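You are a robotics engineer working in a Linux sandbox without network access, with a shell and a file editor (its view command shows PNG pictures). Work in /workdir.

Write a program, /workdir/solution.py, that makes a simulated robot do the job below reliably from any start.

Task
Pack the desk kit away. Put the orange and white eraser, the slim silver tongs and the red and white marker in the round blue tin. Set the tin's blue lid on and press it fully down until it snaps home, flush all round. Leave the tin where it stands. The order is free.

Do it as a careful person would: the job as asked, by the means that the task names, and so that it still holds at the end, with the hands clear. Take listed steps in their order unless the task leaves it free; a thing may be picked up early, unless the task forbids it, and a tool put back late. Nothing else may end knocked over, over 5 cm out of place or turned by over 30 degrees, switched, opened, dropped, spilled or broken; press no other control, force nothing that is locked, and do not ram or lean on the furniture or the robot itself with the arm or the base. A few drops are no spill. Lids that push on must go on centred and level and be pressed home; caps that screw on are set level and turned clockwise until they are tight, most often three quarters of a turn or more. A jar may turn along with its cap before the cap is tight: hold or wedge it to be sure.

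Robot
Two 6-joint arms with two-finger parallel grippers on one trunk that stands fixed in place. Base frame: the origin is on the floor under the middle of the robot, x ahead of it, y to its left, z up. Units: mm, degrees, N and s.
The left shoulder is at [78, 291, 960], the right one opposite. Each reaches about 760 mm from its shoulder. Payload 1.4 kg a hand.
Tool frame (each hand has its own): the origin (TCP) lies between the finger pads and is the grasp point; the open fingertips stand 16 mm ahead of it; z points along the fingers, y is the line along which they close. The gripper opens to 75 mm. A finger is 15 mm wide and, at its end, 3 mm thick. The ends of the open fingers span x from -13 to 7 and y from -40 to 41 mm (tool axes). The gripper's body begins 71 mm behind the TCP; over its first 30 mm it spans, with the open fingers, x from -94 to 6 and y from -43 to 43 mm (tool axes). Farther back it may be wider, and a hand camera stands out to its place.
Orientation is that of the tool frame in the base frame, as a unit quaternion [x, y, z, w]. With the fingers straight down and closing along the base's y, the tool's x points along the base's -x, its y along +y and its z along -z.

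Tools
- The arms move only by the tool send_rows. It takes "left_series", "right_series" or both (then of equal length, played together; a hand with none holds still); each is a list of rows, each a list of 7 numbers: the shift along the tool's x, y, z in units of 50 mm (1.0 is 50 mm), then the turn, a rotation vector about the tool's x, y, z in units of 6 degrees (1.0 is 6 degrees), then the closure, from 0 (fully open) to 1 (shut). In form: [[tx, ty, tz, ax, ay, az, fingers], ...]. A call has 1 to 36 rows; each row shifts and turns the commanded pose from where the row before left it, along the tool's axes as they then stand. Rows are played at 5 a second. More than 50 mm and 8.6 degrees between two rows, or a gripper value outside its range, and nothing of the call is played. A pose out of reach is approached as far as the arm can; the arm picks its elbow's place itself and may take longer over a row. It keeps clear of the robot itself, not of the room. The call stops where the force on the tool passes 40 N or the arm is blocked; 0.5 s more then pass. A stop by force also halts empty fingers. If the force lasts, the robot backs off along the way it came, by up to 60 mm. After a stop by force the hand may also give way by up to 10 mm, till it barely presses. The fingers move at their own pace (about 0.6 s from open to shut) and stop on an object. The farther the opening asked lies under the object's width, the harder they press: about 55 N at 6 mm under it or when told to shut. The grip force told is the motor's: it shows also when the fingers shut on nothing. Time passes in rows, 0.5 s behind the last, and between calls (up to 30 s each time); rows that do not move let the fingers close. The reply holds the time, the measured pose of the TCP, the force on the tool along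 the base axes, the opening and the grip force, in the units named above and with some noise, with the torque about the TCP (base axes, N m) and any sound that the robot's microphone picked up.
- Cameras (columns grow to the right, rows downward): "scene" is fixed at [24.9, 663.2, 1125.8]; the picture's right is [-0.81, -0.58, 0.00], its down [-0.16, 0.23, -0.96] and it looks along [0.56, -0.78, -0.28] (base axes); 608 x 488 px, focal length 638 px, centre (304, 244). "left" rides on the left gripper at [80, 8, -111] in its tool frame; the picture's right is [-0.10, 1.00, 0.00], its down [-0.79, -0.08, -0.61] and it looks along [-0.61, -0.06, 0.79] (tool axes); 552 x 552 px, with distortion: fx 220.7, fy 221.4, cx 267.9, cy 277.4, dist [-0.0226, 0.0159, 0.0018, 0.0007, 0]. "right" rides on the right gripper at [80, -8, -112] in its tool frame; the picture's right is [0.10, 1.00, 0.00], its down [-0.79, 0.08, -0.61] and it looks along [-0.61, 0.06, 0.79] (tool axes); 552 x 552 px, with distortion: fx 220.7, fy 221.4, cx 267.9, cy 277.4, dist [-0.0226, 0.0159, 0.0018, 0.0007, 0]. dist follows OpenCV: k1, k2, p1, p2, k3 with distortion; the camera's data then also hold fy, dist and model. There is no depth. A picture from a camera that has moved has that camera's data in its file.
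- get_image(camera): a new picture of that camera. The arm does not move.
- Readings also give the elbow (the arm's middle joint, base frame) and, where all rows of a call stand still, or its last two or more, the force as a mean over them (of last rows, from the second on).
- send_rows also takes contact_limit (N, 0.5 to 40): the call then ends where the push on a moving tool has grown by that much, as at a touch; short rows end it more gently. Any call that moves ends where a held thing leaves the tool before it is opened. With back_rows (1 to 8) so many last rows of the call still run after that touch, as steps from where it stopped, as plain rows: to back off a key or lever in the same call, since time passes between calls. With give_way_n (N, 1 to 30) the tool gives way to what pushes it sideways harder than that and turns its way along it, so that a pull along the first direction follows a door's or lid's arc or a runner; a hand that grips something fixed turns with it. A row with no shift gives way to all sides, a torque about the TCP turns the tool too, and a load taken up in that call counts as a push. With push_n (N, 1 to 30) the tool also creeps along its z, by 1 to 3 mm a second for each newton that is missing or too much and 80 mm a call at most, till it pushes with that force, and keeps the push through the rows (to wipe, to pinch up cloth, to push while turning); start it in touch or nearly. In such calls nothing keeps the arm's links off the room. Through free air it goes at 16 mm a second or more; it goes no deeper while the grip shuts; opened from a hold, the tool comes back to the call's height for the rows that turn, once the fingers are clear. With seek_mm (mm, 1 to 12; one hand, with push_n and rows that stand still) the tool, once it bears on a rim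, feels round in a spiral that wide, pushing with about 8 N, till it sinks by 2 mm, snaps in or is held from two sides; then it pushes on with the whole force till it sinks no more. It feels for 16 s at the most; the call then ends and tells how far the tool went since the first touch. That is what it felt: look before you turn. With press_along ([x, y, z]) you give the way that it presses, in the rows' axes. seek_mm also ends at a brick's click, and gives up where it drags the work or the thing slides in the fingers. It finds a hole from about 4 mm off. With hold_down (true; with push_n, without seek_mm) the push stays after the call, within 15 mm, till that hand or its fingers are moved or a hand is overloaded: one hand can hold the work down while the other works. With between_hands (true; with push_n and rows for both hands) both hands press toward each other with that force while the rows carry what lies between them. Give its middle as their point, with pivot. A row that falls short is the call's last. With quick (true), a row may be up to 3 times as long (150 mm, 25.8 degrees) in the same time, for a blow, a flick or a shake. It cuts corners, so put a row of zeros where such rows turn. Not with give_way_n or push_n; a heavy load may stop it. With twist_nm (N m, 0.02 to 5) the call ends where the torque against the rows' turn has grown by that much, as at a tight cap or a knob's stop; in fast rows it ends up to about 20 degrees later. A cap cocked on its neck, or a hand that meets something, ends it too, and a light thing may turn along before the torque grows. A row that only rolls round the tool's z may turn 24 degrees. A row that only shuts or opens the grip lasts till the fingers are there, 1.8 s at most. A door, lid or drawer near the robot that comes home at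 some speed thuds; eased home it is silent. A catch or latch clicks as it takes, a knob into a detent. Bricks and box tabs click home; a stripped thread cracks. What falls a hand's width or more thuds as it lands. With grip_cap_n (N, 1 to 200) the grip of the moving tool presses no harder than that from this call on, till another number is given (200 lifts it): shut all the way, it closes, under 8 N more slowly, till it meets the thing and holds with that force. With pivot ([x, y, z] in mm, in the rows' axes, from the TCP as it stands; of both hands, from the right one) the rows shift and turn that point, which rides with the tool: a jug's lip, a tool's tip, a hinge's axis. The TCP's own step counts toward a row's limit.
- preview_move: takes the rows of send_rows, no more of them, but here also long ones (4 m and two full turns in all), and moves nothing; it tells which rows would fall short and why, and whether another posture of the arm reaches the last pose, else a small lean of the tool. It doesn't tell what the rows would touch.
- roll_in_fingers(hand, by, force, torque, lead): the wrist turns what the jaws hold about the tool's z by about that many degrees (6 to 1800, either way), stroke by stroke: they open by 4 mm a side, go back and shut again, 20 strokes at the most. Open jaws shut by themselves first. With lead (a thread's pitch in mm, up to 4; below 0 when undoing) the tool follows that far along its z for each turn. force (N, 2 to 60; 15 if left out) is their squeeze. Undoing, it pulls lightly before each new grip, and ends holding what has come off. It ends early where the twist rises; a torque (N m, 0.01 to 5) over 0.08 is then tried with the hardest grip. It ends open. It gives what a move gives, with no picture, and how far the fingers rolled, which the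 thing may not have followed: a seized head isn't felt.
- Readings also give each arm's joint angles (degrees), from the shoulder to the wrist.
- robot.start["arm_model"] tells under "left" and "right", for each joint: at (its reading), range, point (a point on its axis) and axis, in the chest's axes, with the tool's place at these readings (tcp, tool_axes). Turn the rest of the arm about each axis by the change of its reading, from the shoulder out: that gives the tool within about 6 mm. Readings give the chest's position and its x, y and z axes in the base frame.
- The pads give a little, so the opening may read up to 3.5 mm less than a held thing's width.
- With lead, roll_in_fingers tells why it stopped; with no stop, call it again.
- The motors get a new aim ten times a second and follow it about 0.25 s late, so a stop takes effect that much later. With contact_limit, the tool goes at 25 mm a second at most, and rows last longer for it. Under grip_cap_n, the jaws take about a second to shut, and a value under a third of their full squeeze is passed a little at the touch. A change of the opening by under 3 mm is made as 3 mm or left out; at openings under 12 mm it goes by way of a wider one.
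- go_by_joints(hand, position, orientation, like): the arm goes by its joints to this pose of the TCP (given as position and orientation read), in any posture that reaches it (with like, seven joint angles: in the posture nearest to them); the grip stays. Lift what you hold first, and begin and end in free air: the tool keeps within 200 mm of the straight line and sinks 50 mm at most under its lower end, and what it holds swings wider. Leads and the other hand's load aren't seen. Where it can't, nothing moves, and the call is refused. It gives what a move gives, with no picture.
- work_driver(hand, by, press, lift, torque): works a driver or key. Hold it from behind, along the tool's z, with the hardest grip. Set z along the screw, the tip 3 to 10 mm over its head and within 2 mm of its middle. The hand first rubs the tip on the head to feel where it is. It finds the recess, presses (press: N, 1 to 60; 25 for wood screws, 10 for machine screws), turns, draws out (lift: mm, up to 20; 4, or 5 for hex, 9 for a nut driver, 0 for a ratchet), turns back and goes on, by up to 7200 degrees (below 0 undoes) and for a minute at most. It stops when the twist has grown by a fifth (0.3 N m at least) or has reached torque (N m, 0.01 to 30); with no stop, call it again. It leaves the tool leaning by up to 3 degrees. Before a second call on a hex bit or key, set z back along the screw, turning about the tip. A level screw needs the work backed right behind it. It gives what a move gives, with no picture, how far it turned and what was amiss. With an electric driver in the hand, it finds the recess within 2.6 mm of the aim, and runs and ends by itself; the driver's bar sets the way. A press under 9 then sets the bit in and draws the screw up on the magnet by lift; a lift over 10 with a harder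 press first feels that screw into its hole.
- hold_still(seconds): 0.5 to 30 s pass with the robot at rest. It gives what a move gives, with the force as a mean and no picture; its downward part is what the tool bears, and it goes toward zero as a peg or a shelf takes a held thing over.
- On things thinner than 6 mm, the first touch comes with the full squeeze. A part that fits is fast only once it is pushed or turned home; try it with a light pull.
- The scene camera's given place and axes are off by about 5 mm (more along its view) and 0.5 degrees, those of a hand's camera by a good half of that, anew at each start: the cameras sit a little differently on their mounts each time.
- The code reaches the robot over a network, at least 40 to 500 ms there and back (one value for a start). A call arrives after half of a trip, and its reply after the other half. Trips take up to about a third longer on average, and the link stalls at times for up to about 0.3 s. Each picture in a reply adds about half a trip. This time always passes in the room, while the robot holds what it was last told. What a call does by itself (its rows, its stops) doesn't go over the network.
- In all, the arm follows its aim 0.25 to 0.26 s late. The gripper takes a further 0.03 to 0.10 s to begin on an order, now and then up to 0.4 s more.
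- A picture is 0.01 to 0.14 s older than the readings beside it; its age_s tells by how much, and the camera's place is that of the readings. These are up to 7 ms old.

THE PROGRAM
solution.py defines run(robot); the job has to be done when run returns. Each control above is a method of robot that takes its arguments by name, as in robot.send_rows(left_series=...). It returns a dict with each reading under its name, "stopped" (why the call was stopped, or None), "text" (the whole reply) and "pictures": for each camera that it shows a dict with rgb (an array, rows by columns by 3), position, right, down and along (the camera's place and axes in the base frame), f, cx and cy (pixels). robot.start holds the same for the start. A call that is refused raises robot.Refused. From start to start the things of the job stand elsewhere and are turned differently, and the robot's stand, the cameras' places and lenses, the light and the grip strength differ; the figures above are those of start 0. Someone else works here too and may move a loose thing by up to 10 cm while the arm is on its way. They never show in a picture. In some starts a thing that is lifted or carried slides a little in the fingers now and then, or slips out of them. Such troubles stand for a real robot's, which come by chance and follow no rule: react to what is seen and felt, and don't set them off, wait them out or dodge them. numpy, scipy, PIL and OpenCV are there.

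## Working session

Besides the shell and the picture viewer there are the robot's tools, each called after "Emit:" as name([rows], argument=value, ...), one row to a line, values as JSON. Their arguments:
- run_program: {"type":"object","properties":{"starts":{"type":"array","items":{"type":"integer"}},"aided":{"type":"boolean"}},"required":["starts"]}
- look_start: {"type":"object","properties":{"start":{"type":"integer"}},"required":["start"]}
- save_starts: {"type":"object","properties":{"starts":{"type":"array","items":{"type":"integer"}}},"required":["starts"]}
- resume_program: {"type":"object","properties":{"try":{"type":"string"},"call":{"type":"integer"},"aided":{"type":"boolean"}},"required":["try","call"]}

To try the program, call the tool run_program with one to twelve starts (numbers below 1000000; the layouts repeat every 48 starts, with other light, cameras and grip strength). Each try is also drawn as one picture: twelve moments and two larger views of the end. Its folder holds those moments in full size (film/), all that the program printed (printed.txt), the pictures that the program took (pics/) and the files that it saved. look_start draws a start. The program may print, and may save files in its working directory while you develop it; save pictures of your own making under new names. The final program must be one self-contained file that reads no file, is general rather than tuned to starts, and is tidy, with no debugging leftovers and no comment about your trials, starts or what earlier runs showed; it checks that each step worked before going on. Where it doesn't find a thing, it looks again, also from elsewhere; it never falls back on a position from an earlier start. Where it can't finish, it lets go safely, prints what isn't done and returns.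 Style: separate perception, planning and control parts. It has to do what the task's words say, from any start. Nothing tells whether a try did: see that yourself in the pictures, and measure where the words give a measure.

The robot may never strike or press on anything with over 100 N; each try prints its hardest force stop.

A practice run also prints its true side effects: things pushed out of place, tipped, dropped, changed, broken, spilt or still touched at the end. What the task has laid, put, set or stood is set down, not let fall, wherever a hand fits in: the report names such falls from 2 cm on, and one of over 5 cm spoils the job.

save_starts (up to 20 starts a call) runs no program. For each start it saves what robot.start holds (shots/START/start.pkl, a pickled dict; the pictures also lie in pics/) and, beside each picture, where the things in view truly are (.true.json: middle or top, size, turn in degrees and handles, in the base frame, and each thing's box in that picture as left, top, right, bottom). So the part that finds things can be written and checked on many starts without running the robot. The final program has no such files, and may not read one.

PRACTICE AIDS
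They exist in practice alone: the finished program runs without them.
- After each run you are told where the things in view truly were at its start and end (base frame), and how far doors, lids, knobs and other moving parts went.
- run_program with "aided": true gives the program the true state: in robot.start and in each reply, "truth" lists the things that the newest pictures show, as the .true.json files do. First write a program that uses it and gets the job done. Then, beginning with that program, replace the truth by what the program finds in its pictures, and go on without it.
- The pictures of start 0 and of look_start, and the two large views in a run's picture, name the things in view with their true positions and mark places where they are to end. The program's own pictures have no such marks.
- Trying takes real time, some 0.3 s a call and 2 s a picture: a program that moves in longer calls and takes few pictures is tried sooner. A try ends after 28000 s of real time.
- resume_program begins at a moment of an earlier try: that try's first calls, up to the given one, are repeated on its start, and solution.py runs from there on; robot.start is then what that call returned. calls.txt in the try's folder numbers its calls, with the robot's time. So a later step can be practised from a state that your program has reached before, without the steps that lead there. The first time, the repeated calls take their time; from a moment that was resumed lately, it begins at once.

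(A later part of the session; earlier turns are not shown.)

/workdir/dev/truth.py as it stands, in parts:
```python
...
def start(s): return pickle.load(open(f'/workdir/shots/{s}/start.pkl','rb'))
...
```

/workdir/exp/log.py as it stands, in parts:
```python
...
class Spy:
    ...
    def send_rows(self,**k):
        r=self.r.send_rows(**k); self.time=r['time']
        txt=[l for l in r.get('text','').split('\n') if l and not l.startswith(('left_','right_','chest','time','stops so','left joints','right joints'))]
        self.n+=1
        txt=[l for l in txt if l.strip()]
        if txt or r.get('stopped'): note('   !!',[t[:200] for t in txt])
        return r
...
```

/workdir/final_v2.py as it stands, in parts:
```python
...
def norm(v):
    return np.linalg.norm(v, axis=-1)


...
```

```bash
cd /workdir && ls runs/045_start1104 runs/045_start1104/film && sed -n 60,110p runs/045_start1104/calls.txt | cut -c1-260; ls runs/045_start1104/pics | tr '\n' ' '
```

```text
runs/045_start1104:
calls.txt
film
film.png
pics
printed.txt
solution.py

runs/045_start1104/film:
00_0s.png
01_21s.png
02_45s.png
03_68s.png
04_87s.png
05_122s.png
06_182s.png
07_242s.png
08_287s.png
09_366s.png
10_432s.png
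11_486s.png
60 90.7 s send_rows
61 90.8 s get_image
62 96.6 s send_rows
63 97.5 s send_rows
64 97.7 s get_image
65 100.5 s send_rows
66 101.4 s send_rows
67 101.6 s get_image
68 115.7 s send_rows
69 116.6 s send_rows
70 121.5 s send_rows
71 122.3 s send_rows
72 122.5 s get_image
73 126.3 s send_rows
74 127.2 s send_rows
75 127.4 s get_image
76 160.0 s send_rows
77 160.9 s send_rows
78 162.4 s send_rows
79 167.1 s send_rows
80 168.0 s send_rows
81 168.1 s get_image
82 170.4 s send_rows
83 172.5 s send_rows
84 174.2 s send_rows
85 175.1 s send_rows
86 176.6 s send_rows
87 177.4 s send_rows
88 181.7 s send_rows
89 183.4 s send_rows
90 187.5 s send_rows
91 188.4 s send_rows
92 193.5 s send_rows
93 194.3 s send_rows
94 194.5 s get_image
95 198.3 s send_rows
96 199.2 s send_rows
97 199.4 s get_image
98 205.5 s send_rows
99 206.3 s send_rows
100 209.9 s send_rows
101 210.8 s send_rows
102 211.0 s get_image
103 213.4 s send_rows
104 214.3 s send_rows
105 214.4 s get_image
106 242.3 s send_rows
107 245.1 s send_rows
108 245.9 s send_rows
109 246.1 s get_image
110 248.5 s send_rows
000_left.json 000_left.png 000_right.json 000_right.png 000_scene.json 000_scene.png 006_left.json 006_left.png 010_left.json 010_left.png 013_left.json 013_left.png 017_left.json 017_left.png 020_left.json 020_left.png 024_left.json 024_left.png 027_left.json 027_left.png 031_left.json 031_left.png 035_left.json 035_left.png 038_left.json 038_left.png 042_left.json 042_left.png 049_right.json 049_right.png 053_right.json 053_right.png 056_right.json 056_right.png 060_right.json 060_right.png 063_right.json 063_right.png 067_right.json 067_right.png 070_right.json 070_right.png 074_right.json 074_right.png 078_right.json 078_right.png 081_right.json 081_right.png 088_left.json 088_left.png 091_left.json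 091_left.png 098_right.json 098_right.png 114_left.json 114_left.png 117_left.json 117_left.png 123_right.json 123_right.png 126_right.json 126_right.png 131_right.json 131_right.png 157_left.json 157_left.png 160_left.json 160_left.png 165_left.json 165_left.png 191_left.json 191_left.png 194_left.json 194_left.png 199_left.json 199_left.png 222_left.json 222_left.png 225_left.json 225_left.png 231_right.json 231_right.png 265_right.json 265_right.png 268_right.json 268_right.png 271_right.json 271_right.png 
```

View /workdir/runs/045_start1104/film.png

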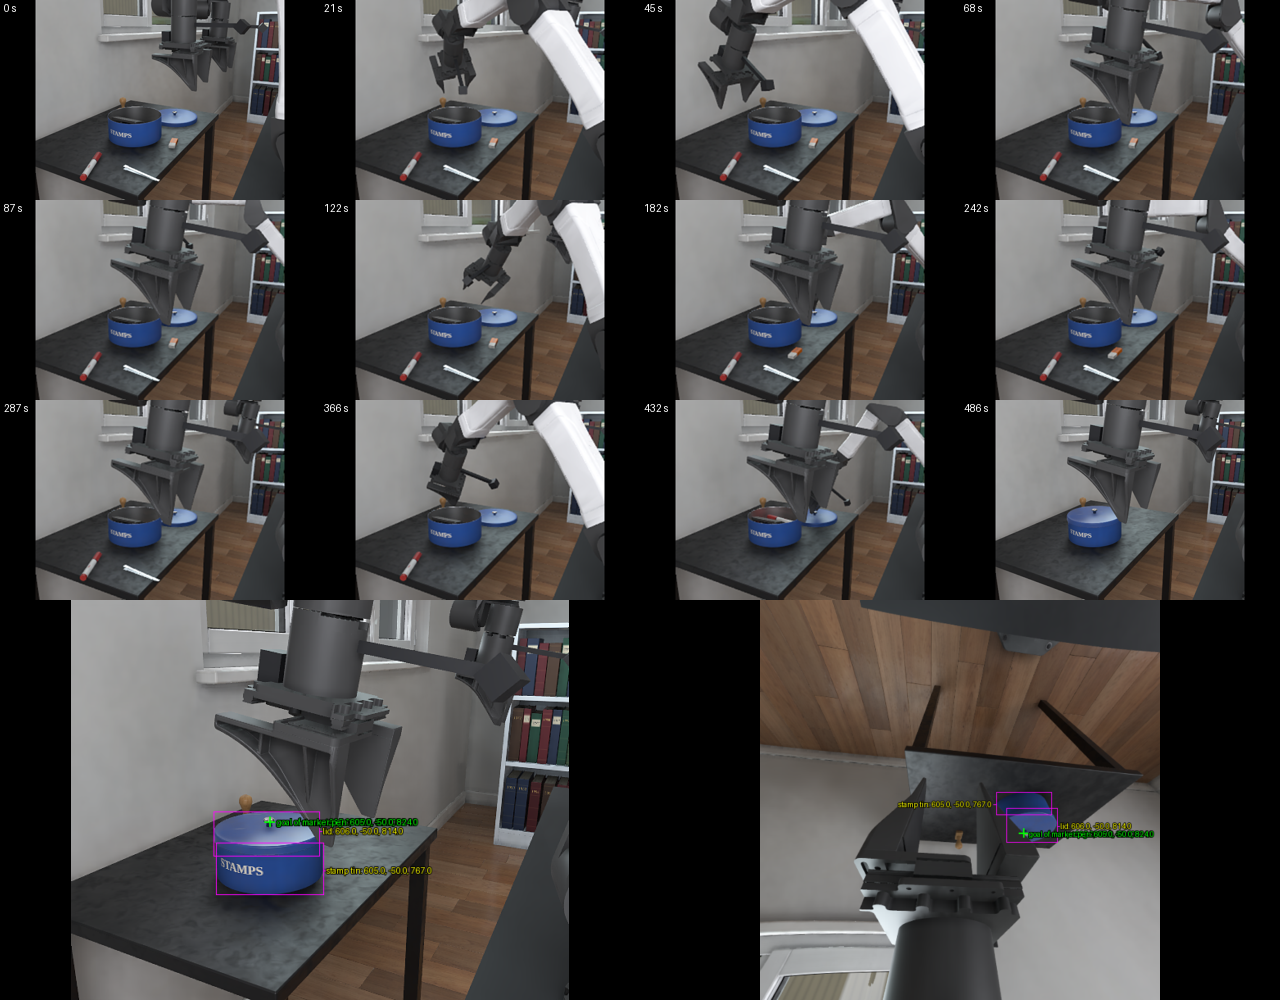

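```bash
cd /workdir && python3 - <<'E'
from PIL import Image
d='runs/045_start1104/pics/'
ims=[Image.open(d+n+'.png').convert('RGB') for n in ('098_right','123_right','131_right')]
o=Image.new('RGB',(552*3,552))
for i,m in enumerate(ims): o.paste(m,(552*i,0))
o.save('pics/v1104.png')
E
ls exp dev; cat exp/e9.py
```

```text
dev:
C.pkl
G.pkl
base.py
c1.pkl
cal.pkl
cam.py
falls.py
fit1.py
grips.py
grips2.py
kin.py
lever.py
lib.py
lin.pkl
log.sh
mont.py
o.txt
p0.txt
p1.txt
part.sh
plot.py
r1.py
raw.py
rim2.py
scene0.png
scene1.png
scene2.png
scene3.png
show.sh
slides.py
slips.py
t1.py
t10.py
t100.py
t101.py
t11.py
t12.py
t120.py
t121.py
t122.py
t123.py
t124.py
t125.py
t126.py
t127.py
t128.py
t2.py
t20.py
t21.py
t22.py
t23.py
t24.py
t25.py
t3.py
t30.py
t4.py
t40.py
t41.py
t42.py
t43.py
t44.py
t45.py
t46.py
t47.py
t48.py
t49.py
t5.py
t50.py
t51.py
t52.py
t53.py
t6.py
t60.py
t61.py
t62.py
t63.py
t64.py
t65.py
t66.py
t67.py
t7.py
t70.py
t71.py
t72.py
t73.py
t74.py
t75.py
t76.py
t8.py
t80.py
t81.py
t82.py
t83.py
t84.py
t85.py
t86.py
t87.py
t88.py
t89.py
t9.py
t90.py
t91.py
t92.py
t93.py
t94.py
t95.py
t96.py
t97.py
t98.py
t99.py
t99_b.txt
tops.py
track.py
truth.py
v2.png
v20.png
v7.png
z.png

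exp:
common.py
e1.py
e10.py
e11.py
e12.py
e13.py
e14.py
e15.py
e16.py
e17.py
e18.py
e2.py
e3.py
e4.py
e5.py
e6.py
e7.py
e8.py
e9.py
log.py
def run(robot):
    robot=Spy(robot); j=Job(robot); JOB[:]=[j,np.array(TRUTH['stamp tin']['centre'][:2]) if TRUTH else np.zeros(2)]
    try: print('undone',j.run())
    finally: dump(j,robot)
```

View /workdir/pics/v1104.png

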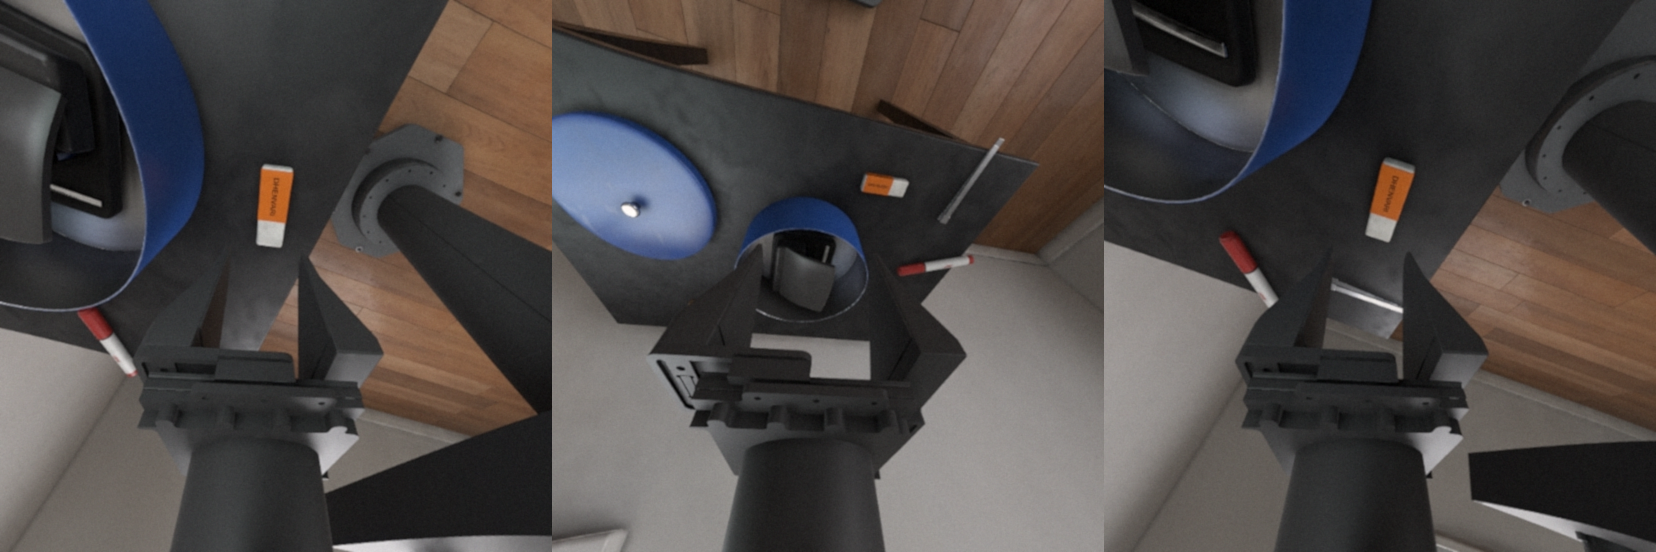

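```bash
cd /workdir && cp solution.py final_v2.py && cat > solution.py <<'E'
def run(robot):
    s=robot.start
    print(s.get('stopped')); print('\n'.join(l for l in s['text'].split('\n') if not l.startswith('left'))[:900])
E
grep -c . runs/045_start1104/calls.txt; grep -vE "send_rows$|get_image$" runs/045_start1104/calls.txt | head
```

```text
240
```

Emit:
resume_program(try="045_start1104", call=83)

```text
start 1104: the program ran to its end; ended at 173 s after 0 calls; force stops 0; side effects: none; picture: runs/046_start1104/film.png
truly, at the start (base frame, mm): eraser middle [448.0, -50.0, 731.0], turned 104.0 degrees; stamp tin middle [605.0, -50.0, 767.0], turned 180.0 degrees; stamp tongs middle [445.0, 165.0, 726.0], turned 86.0 degrees; marker pen middle [590.0, 200.0, 734.0], turned -67.0 degrees; lid middle [555.0, -290.0, 742.0], turned 180.0 degrees; stamp tongs leg middle [455.0, 164.0, 731.0], turned to -0.0 degrees (shut 0.0, open 4.0); hole punch lever middle [625.0, -40.0, 787.0], turned to -0.0 degrees (shut 0.0, open 16.0); hole punch middle [625.0, -50.0, 748.0], turned 180.0 degrees
truly, at the end (base frame, mm): eraser middle [468.0, 44.0, 731.0], turned 92.0 degrees; stamp tin middle [605.0, -50.0, 767.0], turned 180.0 degrees; stamp tongs middle [445.0, 165.0, 726.0], turned 86.0 degrees; marker pen middle [590.0, 200.0, 734.0], turned -67.0 degrees; lid middle [555.0, -290.0, 742.0], turned 180.0 degrees; hole punch middle [625.0, -50.0, 748.0], turned 180.0 degrees; hole punch lever middle [625.0, -40.0, 787.0], turned to -0.0 degrees (shut 0.0, open 16.0); stamp tongs leg middle [455.0, 164.0, 731.0], turned to -0.0 degrees (shut 0.0, open 4.0); rubber stamp middle [805.0, -250.0, 764.0], turned 180.0 degrees
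truly, parts that move: stamp tongs leg turns from 0 (shut) to 4 (open) degrees: -0 at the start, -0 to -0 on the way, -0 at the end; hole punch lever turns from 0 (shut) to 16 (open) degrees: -0 at the start, -0 to -0 on the way, -0 at the end
None
time: 172.5
right_position: [440.5, -36.1, 740.0]
right_orientation: [0.779, -0.627, 0.008, -0.015]
right_wrist_force: [-0.2, -0.5, 3.2]
right_torque: [0.08, 0.11, 0.03]
right_opening: 48.1
right_finger_force: 0.2
right_joint angles: [39.8, 59.7, 0.0, 70.7, 47.8, 90.6, -62.5]
right_elbow: [251.1, -141.0, 1093.0]
right joints allow a turn about the tool's z of: [190.0, -50.0]
chest position: [0.0, 0.0, 959.9]
chest axes: [[1.0, 0.0, 0.0], [0.0, 1.0, 0.0], [0.0, 0.0, 1.0]]
```

Emit:
resume_program(try="045_start1104", call=84)

```text
start 1104: the program ran to its end; ended at 174 s after 0 calls; force stops 0; side effects: none; picture: runs/047_start1104/film.png
truly, at the start (base frame, mm): eraser middle [448.0, -50.0, 731.0], turned 104.0 degrees; stamp tin middle [605.0, -50.0, 767.0], turned 180.0 degrees; stamp tongs middle [445.0, 165.0, 726.0], turned 86.0 degrees; marker pen middle [590.0, 200.0, 734.0], turned -67.0 degrees; lid middle [555.0, -290.0, 742.0], turned 180.0 degrees; stamp tongs leg middle [455.0, 164.0, 731.0], turned to -0.0 degrees (shut 0.0, open 4.0); hole punch lever middle [625.0, -40.0, 787.0], turned to -0.0 degrees (shut 0.0, open 16.0); hole punch middle [625.0, -50.0, 748.0], turned 180.0 degrees
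truly, at the end (base frame, mm): eraser middle [468.0, 44.0, 731.0], turned 92.0 degrees; stamp tin middle [605.0, -50.0, 767.0], turned 180.0 degrees; stamp tongs middle [445.0, 165.0, 726.0], turned 86.0 degrees; marker pen middle [590.0, 200.0, 734.0], turned -67.0 degrees; lid middle [555.0, -290.0, 742.0], turned 180.0 degrees; hole punch middle [625.0, -50.0, 748.0], turned 180.0 degrees; hole punch lever middle [625.0, -40.0, 787.0], turned to -0.0 degrees (shut 0.0, open 16.0); stamp tongs leg middle [455.0, 164.0, 731.0], turned to -0.0 degrees (shut 0.0, open 4.0); rubber stamp middle [805.0, -250.0, 764.0], turned 180.0 degrees
truly, parts that move: stamp tongs leg turns from 0 (shut) to 4 (open) degrees: -0 at the start, -0 to -0 on the way, -0 at the end; hole punch lever turns from 0 (shut) to 16 (open) degrees: -0 at the start, -0 to -0 on the way, -0 at the end
None
time: 174.2
right_position: [438.4, -37.0, 738.1]
right_orientation: [0.777, -0.63, 0.009, -0.011]
right_wrist_force: [-1.0, -1.8, 2.6]
right_mean force: [-2.2, -1.72, 2.7]
right_torque: [0.06, 0.04, 0.02]
right_opening: 0.0
right_finger_force: 40.9
right_joint angles: [39.9, 60.0, 0.0, 70.6, 47.9, 90.8, -62.0]
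right_elbow: [250.9, -140.0, 1091.9]
right joints allow a turn about the tool's z of: [190.0, -50.0]
chest position: [0.0, 0.0, 959.9]
chest axes: [[1.0, 0.0, 0.0], [0.0, 1.0, 0.0], [0.0, 0.0, 1.0]]
```

```bash
cd /workdir && cp final_v2.py /tmp/keep.py; python3 - <<'E'
L=[l.split() for l in open('runs/045_start1104/calls.txt')]
t=[float(l[1]) for l in L]
print(' '.join(f"{l[0]}:{'IMG' if l[3]=='get_image' else ''}{b-a:.1f}" for l,a,b in zip(L[108:],t[107:],t[108:])))
E
```

```text
109:IMG0.2 110:2.4 111:2.1 112:1.5 113:0.8 114:1.4 115:2.3 116:6.7 117:0.9 118:2.7 119:0.8 120:1.9 121:1.6 122:1.5 123:1.6 124:1.5 125:0.9 126:3.6 127:1.7 128:4.6 129:0.8 130:5.1 131:0.9 132:IMG0.2 133:3.8 134:0.9 135:IMG0.1 136:9.3 137:2.7 138:0.9 139:IMG0.1 140:3.0 141:0.8 142:2.3 143:0.9 144:1.1 145:1.4 146:1.9 147:6.0 148:0.9 149:1.9 150:0.8 151:0.9 152:0.9 153:2.5 154:1.3 155:1.4 156:1.5 157:1.7 158:0.8 159:3.5 160:1.6 161:3.2 162:0.9 163:IMG0.2 164:3.8 165:0.9 166:IMG0.2 167:8.5 168:3.6 169:0.8 170:IMG0.2 171:2.6 172:1.9 173:2.1 174:1.4 175:0.9 176:0.9 177:2.3 178:5.2 179:0.9 180:2.1 181:1.8 182:1.5 183:1.9 184:1.5 185:1.5 186:0.8 187:3.7 188:1.9 189:3.1 190:0.9 191:IMG0.2 192:3.8 193:0.9 194:IMG0.1 195:7.3 196:0.9 197:1.4 198:4.0 199:0.9 200:IMG0.1 201:3.0 202:0.9 203:0.8 204:1.9 205:1.5 206:0.8 207:2.1 208:3.3 209:0.9 210:1.3 211:0.9 212:0.8 213:0.9 214:2.1 215:1.2 216:1.1 217:1.1 218:1.0 219:0.9 220:0.9 221:1.5 222:0.8 223:1.1 224:1.1 225:1.0 226:1.1 227:1.5 228:1.4 229:2.1 230:1.8 231:0.9 232:IMG0.1 233:1.8 234:0.9 235:IMG0.2 236:1.8 237:0.9 238:IMG0.1 239:8.3 240:0.9
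```

Emit:
resume_program(try="045_start1104", call=144)

```text
start 1104: the program ran to its end; ended at 320 s after 0 calls; force stops 0; side effects: stamp tongs is still touched; stamp tongs leg is still touched; picture: runs/048_start1104/film.png
truly, at the start (base frame, mm): eraser middle [448.0, -50.0, 731.0], turned 104.0 degrees; stamp tin middle [605.0, -50.0, 767.0], turned 180.0 degrees; stamp tongs middle [445.0, 165.0, 726.0], turned 86.0 degrees; marker pen middle [590.0, 200.0, 734.0], turned -67.0 degrees; lid middle [555.0, -290.0, 742.0], turned 180.0 degrees; stamp tongs leg middle [455.0, 164.0, 731.0], turned to -0.0 degrees (shut 0.0, open 4.0); hole punch lever middle [625.0, -40.0, 787.0], turned to -0.0 degrees (shut 0.0, open 16.0); hole punch middle [625.0, -50.0, 748.0], turned 180.0 degrees
truly, at the end (base frame, mm): eraser middle [615.0, -116.0, 735.0], turned 2.0 degrees; stamp tin middle [605.0, -50.0, 767.0], turned -180.0 degrees; stamp tongs middle [449.0, 164.0, 726.0], turned 86.0 degrees; marker pen middle [590.0, 200.0, 734.0], turned -67.0 degrees; lid middle [555.0, -290.0, 742.0], turned 180.0 degrees; stamp tongs leg middle [459.0, 163.0, 731.0], turned to 0.1 degrees (shut 0.0, open 4.0); hole punch lever middle [625.0, -40.0, 787.0], turned to -0.0 degrees (shut 0.0, open 16.0); hole punch middle [625.0, -50.0, 748.0], turned -180.0 degrees
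truly, parts that move: stamp tongs leg turns from 0 (shut) to 4 (open) degrees: -0 at the start, -0 to 0.1 on the way, 0.1 at the end; hole punch lever turns from 0 (shut) to 16 (open) degrees: -0 at the start, -0 to -0 on the way, -0 at the end
None
time: 319.6
right_position: [264.9, -329.1, 1002.6]
right_orientation: [-0.001, 0.997, 0.028, 0.075]
right_wrist_force: [2.3, -0.2, 0.7]
right_mean force: [1.36, 0.42, 0.91]
right_torque: [-0.05, -0.04, -0.04]
right_opening: 75.0
right_finger_force: 0.0
right_joint angles: [-9.7, -11.8, 0.0, 109.2, 74.7, 85.4, -9.5]
right_elbow: [25.9, -294.0, 1217.9]
chest position: [-0.1, 0.0, 959.9]
chest axes: [[1.0, 0.0, 0.0001], [0.0, 1.0, 0.0], [-0.0001, 0.0, 1.0]]
```

Emit:
resume_program(try="045_start1104", call=143)

```text
start 1104: the program ran to its end; ended at 319 s after 0 calls; force stops 1, the hardest at 40 N; side effects: none; picture: runs/049_start1104/film.png
truly, at the start (base frame, mm): eraser middle [448.0, -50.0, 731.0], turned 104.0 degrees; stamp tin middle [605.0, -50.0, 767.0], turned 180.0 degrees; stamp tongs middle [445.0, 165.0, 726.0], turned 86.0 degrees; marker pen middle [590.0, 200.0, 734.0], turned -67.0 degrees; lid middle [555.0, -290.0, 742.0], turned 180.0 degrees; stamp tongs leg middle [455.0, 164.0, 731.0], turned to -0.0 degrees (shut 0.0, open 4.0); hole punch lever middle [625.0, -40.0, 787.0], turned to -0.0 degrees (shut 0.0, open 16.0); hole punch middle [625.0, -50.0, 748.0], turned 180.0 degrees
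truly, at the end (base frame, mm): eraser middle [614.0, -119.0, 735.0], turned -5.0 degrees; stamp tin middle [605.0, -50.0, 767.0], turned -180.0 degrees; stamp tongs middle [448.0, 165.0, 726.0], turned 86.0 degrees; marker pen middle [590.0, 200.0, 734.0], turned -67.0 degrees; lid middle [555.0, -290.0, 742.0], turned 180.0 degrees; stamp tongs leg middle [458.0, 164.0, 731.0], turned to -0.0 degrees (shut 0.0, open 4.0); hole punch lever middle [625.0, -40.0, 787.0], turned to -0.0 degrees (shut 0.0, open 16.0); hole punch middle [625.0, -50.0, 748.0], turned -180.0 degrees
truly, parts that move: stamp tongs leg turns from 0 (shut) to 4 (open) degrees: -0 at the start, -0 to -0 on the way, -0 at the end; hole punch lever turns from 0 (shut) to 16 (open) degrees: -0 at the start, -0 to -0 on the way, -0 at the end
stopped in row 1 (left hand): the force on the tool passed its limit at 40 N (the readings are from after the stop); the commanded pose is now the measured one
time: 318.6
right_position: [265.2, -328.8, 1003.0]
right_orientation: [0.002, 0.997, 0.026, 0.075]
right_wrist_force: [0.6, -0.2, -0.1]
right_mean force: [1.26, 0.68, 1.08]
right_torque: [-0.02, -0.02, 0.0]
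right_opening: 74.8
right_finger_force: 0.0
right_joint angles: [-9.5, -11.8, 0.0, 109.0, 74.7, 85.6, -9.1]
right_elbow: [26.9, -294.0, 1217.9]
chest position: [0.0, 0.0, 959.9]
chest axes: [[1.0, 0.0, 0.0], [0.0, 1.0, 0.0], [0.0, 0.0, 1.0]]
stops so far: 1, the hardest at 40 N
stopped in row 1 (left hand): the force on the tool passed its limit at 40 N (the readings are from after the stop); the commanded pose is now the measured one
```

```bash
cd /workdir && cat > solution.py <<'E'
def show(s):
    print(s.get('stopped'), [ (k[5:],s[k]) for k in s if k.startswith('left_') and k[5:] in ('position','wrist_force','mean force','opening','torque','orientation','finger_force')])
def run(robot):
    show(robot.start)
    c=1-robot.start['left_opening']/75
    show(robot.send_rows(left_series=[[0,0,0,0,0,0,1.]]*3,grip_cap_n=200))
    show(robot.send_rows(left_series=[[0,0,0,0,0,0,1.]]*1))
E
```

```text
(no output)
```

Emit:
resume_program(try="045_start1104", call=142)

```text
start 1104: the program ran to its end; ended at 320 s after 2 calls; force stops 0; side effects: stamp tongs is still touched; stamp tongs leg is still touched; picture: runs/050_start1104/film.png
truly, at the start (base frame, mm): eraser middle [448.0, -50.0, 731.0], turned 104.0 degrees; stamp tin middle [605.0, -50.0, 767.0], turned 180.0 degrees; stamp tongs middle [445.0, 165.0, 726.0], turned 86.0 degrees; marker pen middle [590.0, 200.0, 734.0], turned -67.0 degrees; lid middle [555.0, -290.0, 742.0], turned 180.0 degrees; stamp tongs leg middle [455.0, 164.0, 731.0], turned to -0.0 degrees (shut 0.0, open 4.0); hole punch lever middle [625.0, -40.0, 787.0], turned to -0.0 degrees (shut 0.0, open 16.0); hole punch middle [625.0, -50.0, 748.0], turned 180.0 degrees
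truly, at the end (base frame, mm): eraser middle [615.0, -116.0, 735.0], turned 2.0 degrees; stamp tin middle [605.0, -50.0, 767.0], turned -180.0 degrees; stamp tongs middle [449.0, 164.0, 726.0], turned 86.0 degrees; marker pen middle [590.0, 200.0, 734.0], turned -67.0 degrees; lid middle [555.0, -290.0, 742.0], turned 180.0 degrees; stamp tongs leg middle [459.0, 163.0, 731.0], turned to 0.1 degrees (shut 0.0, open 4.0); hole punch lever middle [625.0, -40.0, 787.0], turned to -0.0 degrees (shut 0.0, open 16.0); hole punch middle [625.0, -50.0, 748.0], turned -180.0 degrees
truly, parts that move: stamp tongs leg turns from 0 (shut) to 4 (open) degrees: -0 at the start, -0 to 0.1 on the way, 0.1 at the end; hole punch lever turns from 0 (shut) to 16 (open) degrees: -0 at the start, -0 to -0 on the way, -0 at the end
None [('position', [451.0, 165.6, 733.4]), ('orientation', [0.023, 0.937, 0.007, 0.349]), ('wrist_force', [-7.2, 2.2, 13.6]), ('torque', [0.07, 0.03, 0.12]), ('opening', 31.5), ('finger_force', 0.0)]
None [('position', [455.7, 165.1, 733.0]), ('orientation', [0.023, 0.932, 0.008, 0.36]), ('wrist_force', [-4.0, 1.9, 7.3]), ('mean force', [-5.14, 1.64, 8.6]), ('torque', [0.1, 0.25, 0.06]), ('opening', 6.9), ('finger_force', 54.9)]
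None [('position', [455.8, 165.0, 733.0]), ('orientation', [0.023, 0.932, 0.008, 0.36]), ('wrist_force', [-4.4, 1.4, 7.6]), ('mean force', [-4.44, 1.78, 7.08]), ('torque', [0.08, 0.21, 0.03]), ('opening', 6.9), ('finger_force', 54.5)]
```

```bash
cd /workdir && cp final_v2.py solution.py && md5sum solution.py && cat > dev/ends.py <<'E'
"""Montage per try: the last scene moment, and the last look into the open tin by the left hand."""
import sys,glob,json,re
import numpy as np
from PIL import Image,ImageDraw
sys.path.insert(0,'/workdir')
import importlib.util
spec=importlib.util.spec_from_file_location('S','/workdir/final_v2.py'); S=importlib.util.module_from_spec(spec); sys.modules['S']=S; spec.loader.exec_module(S)
pat,out=sys.argv[1:3]
tiles=[]
for d in sorted(glob.glob('/workdir/runs/'+pat)):
    end=Image.open(sorted(glob.glob(d+'/film/*.png'))[-1]).convert('RGB')
    end=end.resize((300,241))
    lefts=sorted(glob.glob(d+'/pics/*_left.json'))
    J=[json.load(open(f)) for f in lefts]
    P=np.array([j['position'] for j in J])
    ref=11   # first look into the tin follows 8 tin views and 3 table views
    k=[i for i in range(1,len(P)-1) if np.linalg.norm(P[i]-P[ref+1])<14 and np.linalg.norm(P[i+1]-P[ref+2])<14]
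    i=k[-1] if k else len(P)-2
    row=[end]
    for f in lefts[i:i+2]:
        im=Image.open(f[:-4]+'png').convert('RGB').crop((150,40,400,290))
        a=np.asarray(im).astype(float); a=255*(a/255)**.6
        row.append(Image.fromarray(a.astype(np.uint8)).resize((241,241)))
    t=Image.new('RGB',(782,241))
    for x,m in zip((0,300,541),row): t.paste(m,(x,0))
    ImageDraw.Draw(t).text((4,4),d.split('/')[-1]+f' looks {len(k)}',fill=(255,255,0))
    tiles.append(t)
o=Image.new('RGB',(782*2,241*((len(tiles)+1)//2)))
for i,t in enumerate(tiles): o.paste(t,(782*(i%2),241*(i//2)))
o.save(out)
E
python3 dev/ends.py '045*' pics/ends045.png
```

```text
a8b20d85051bfb1541bea35b739912c2  solution.py
```

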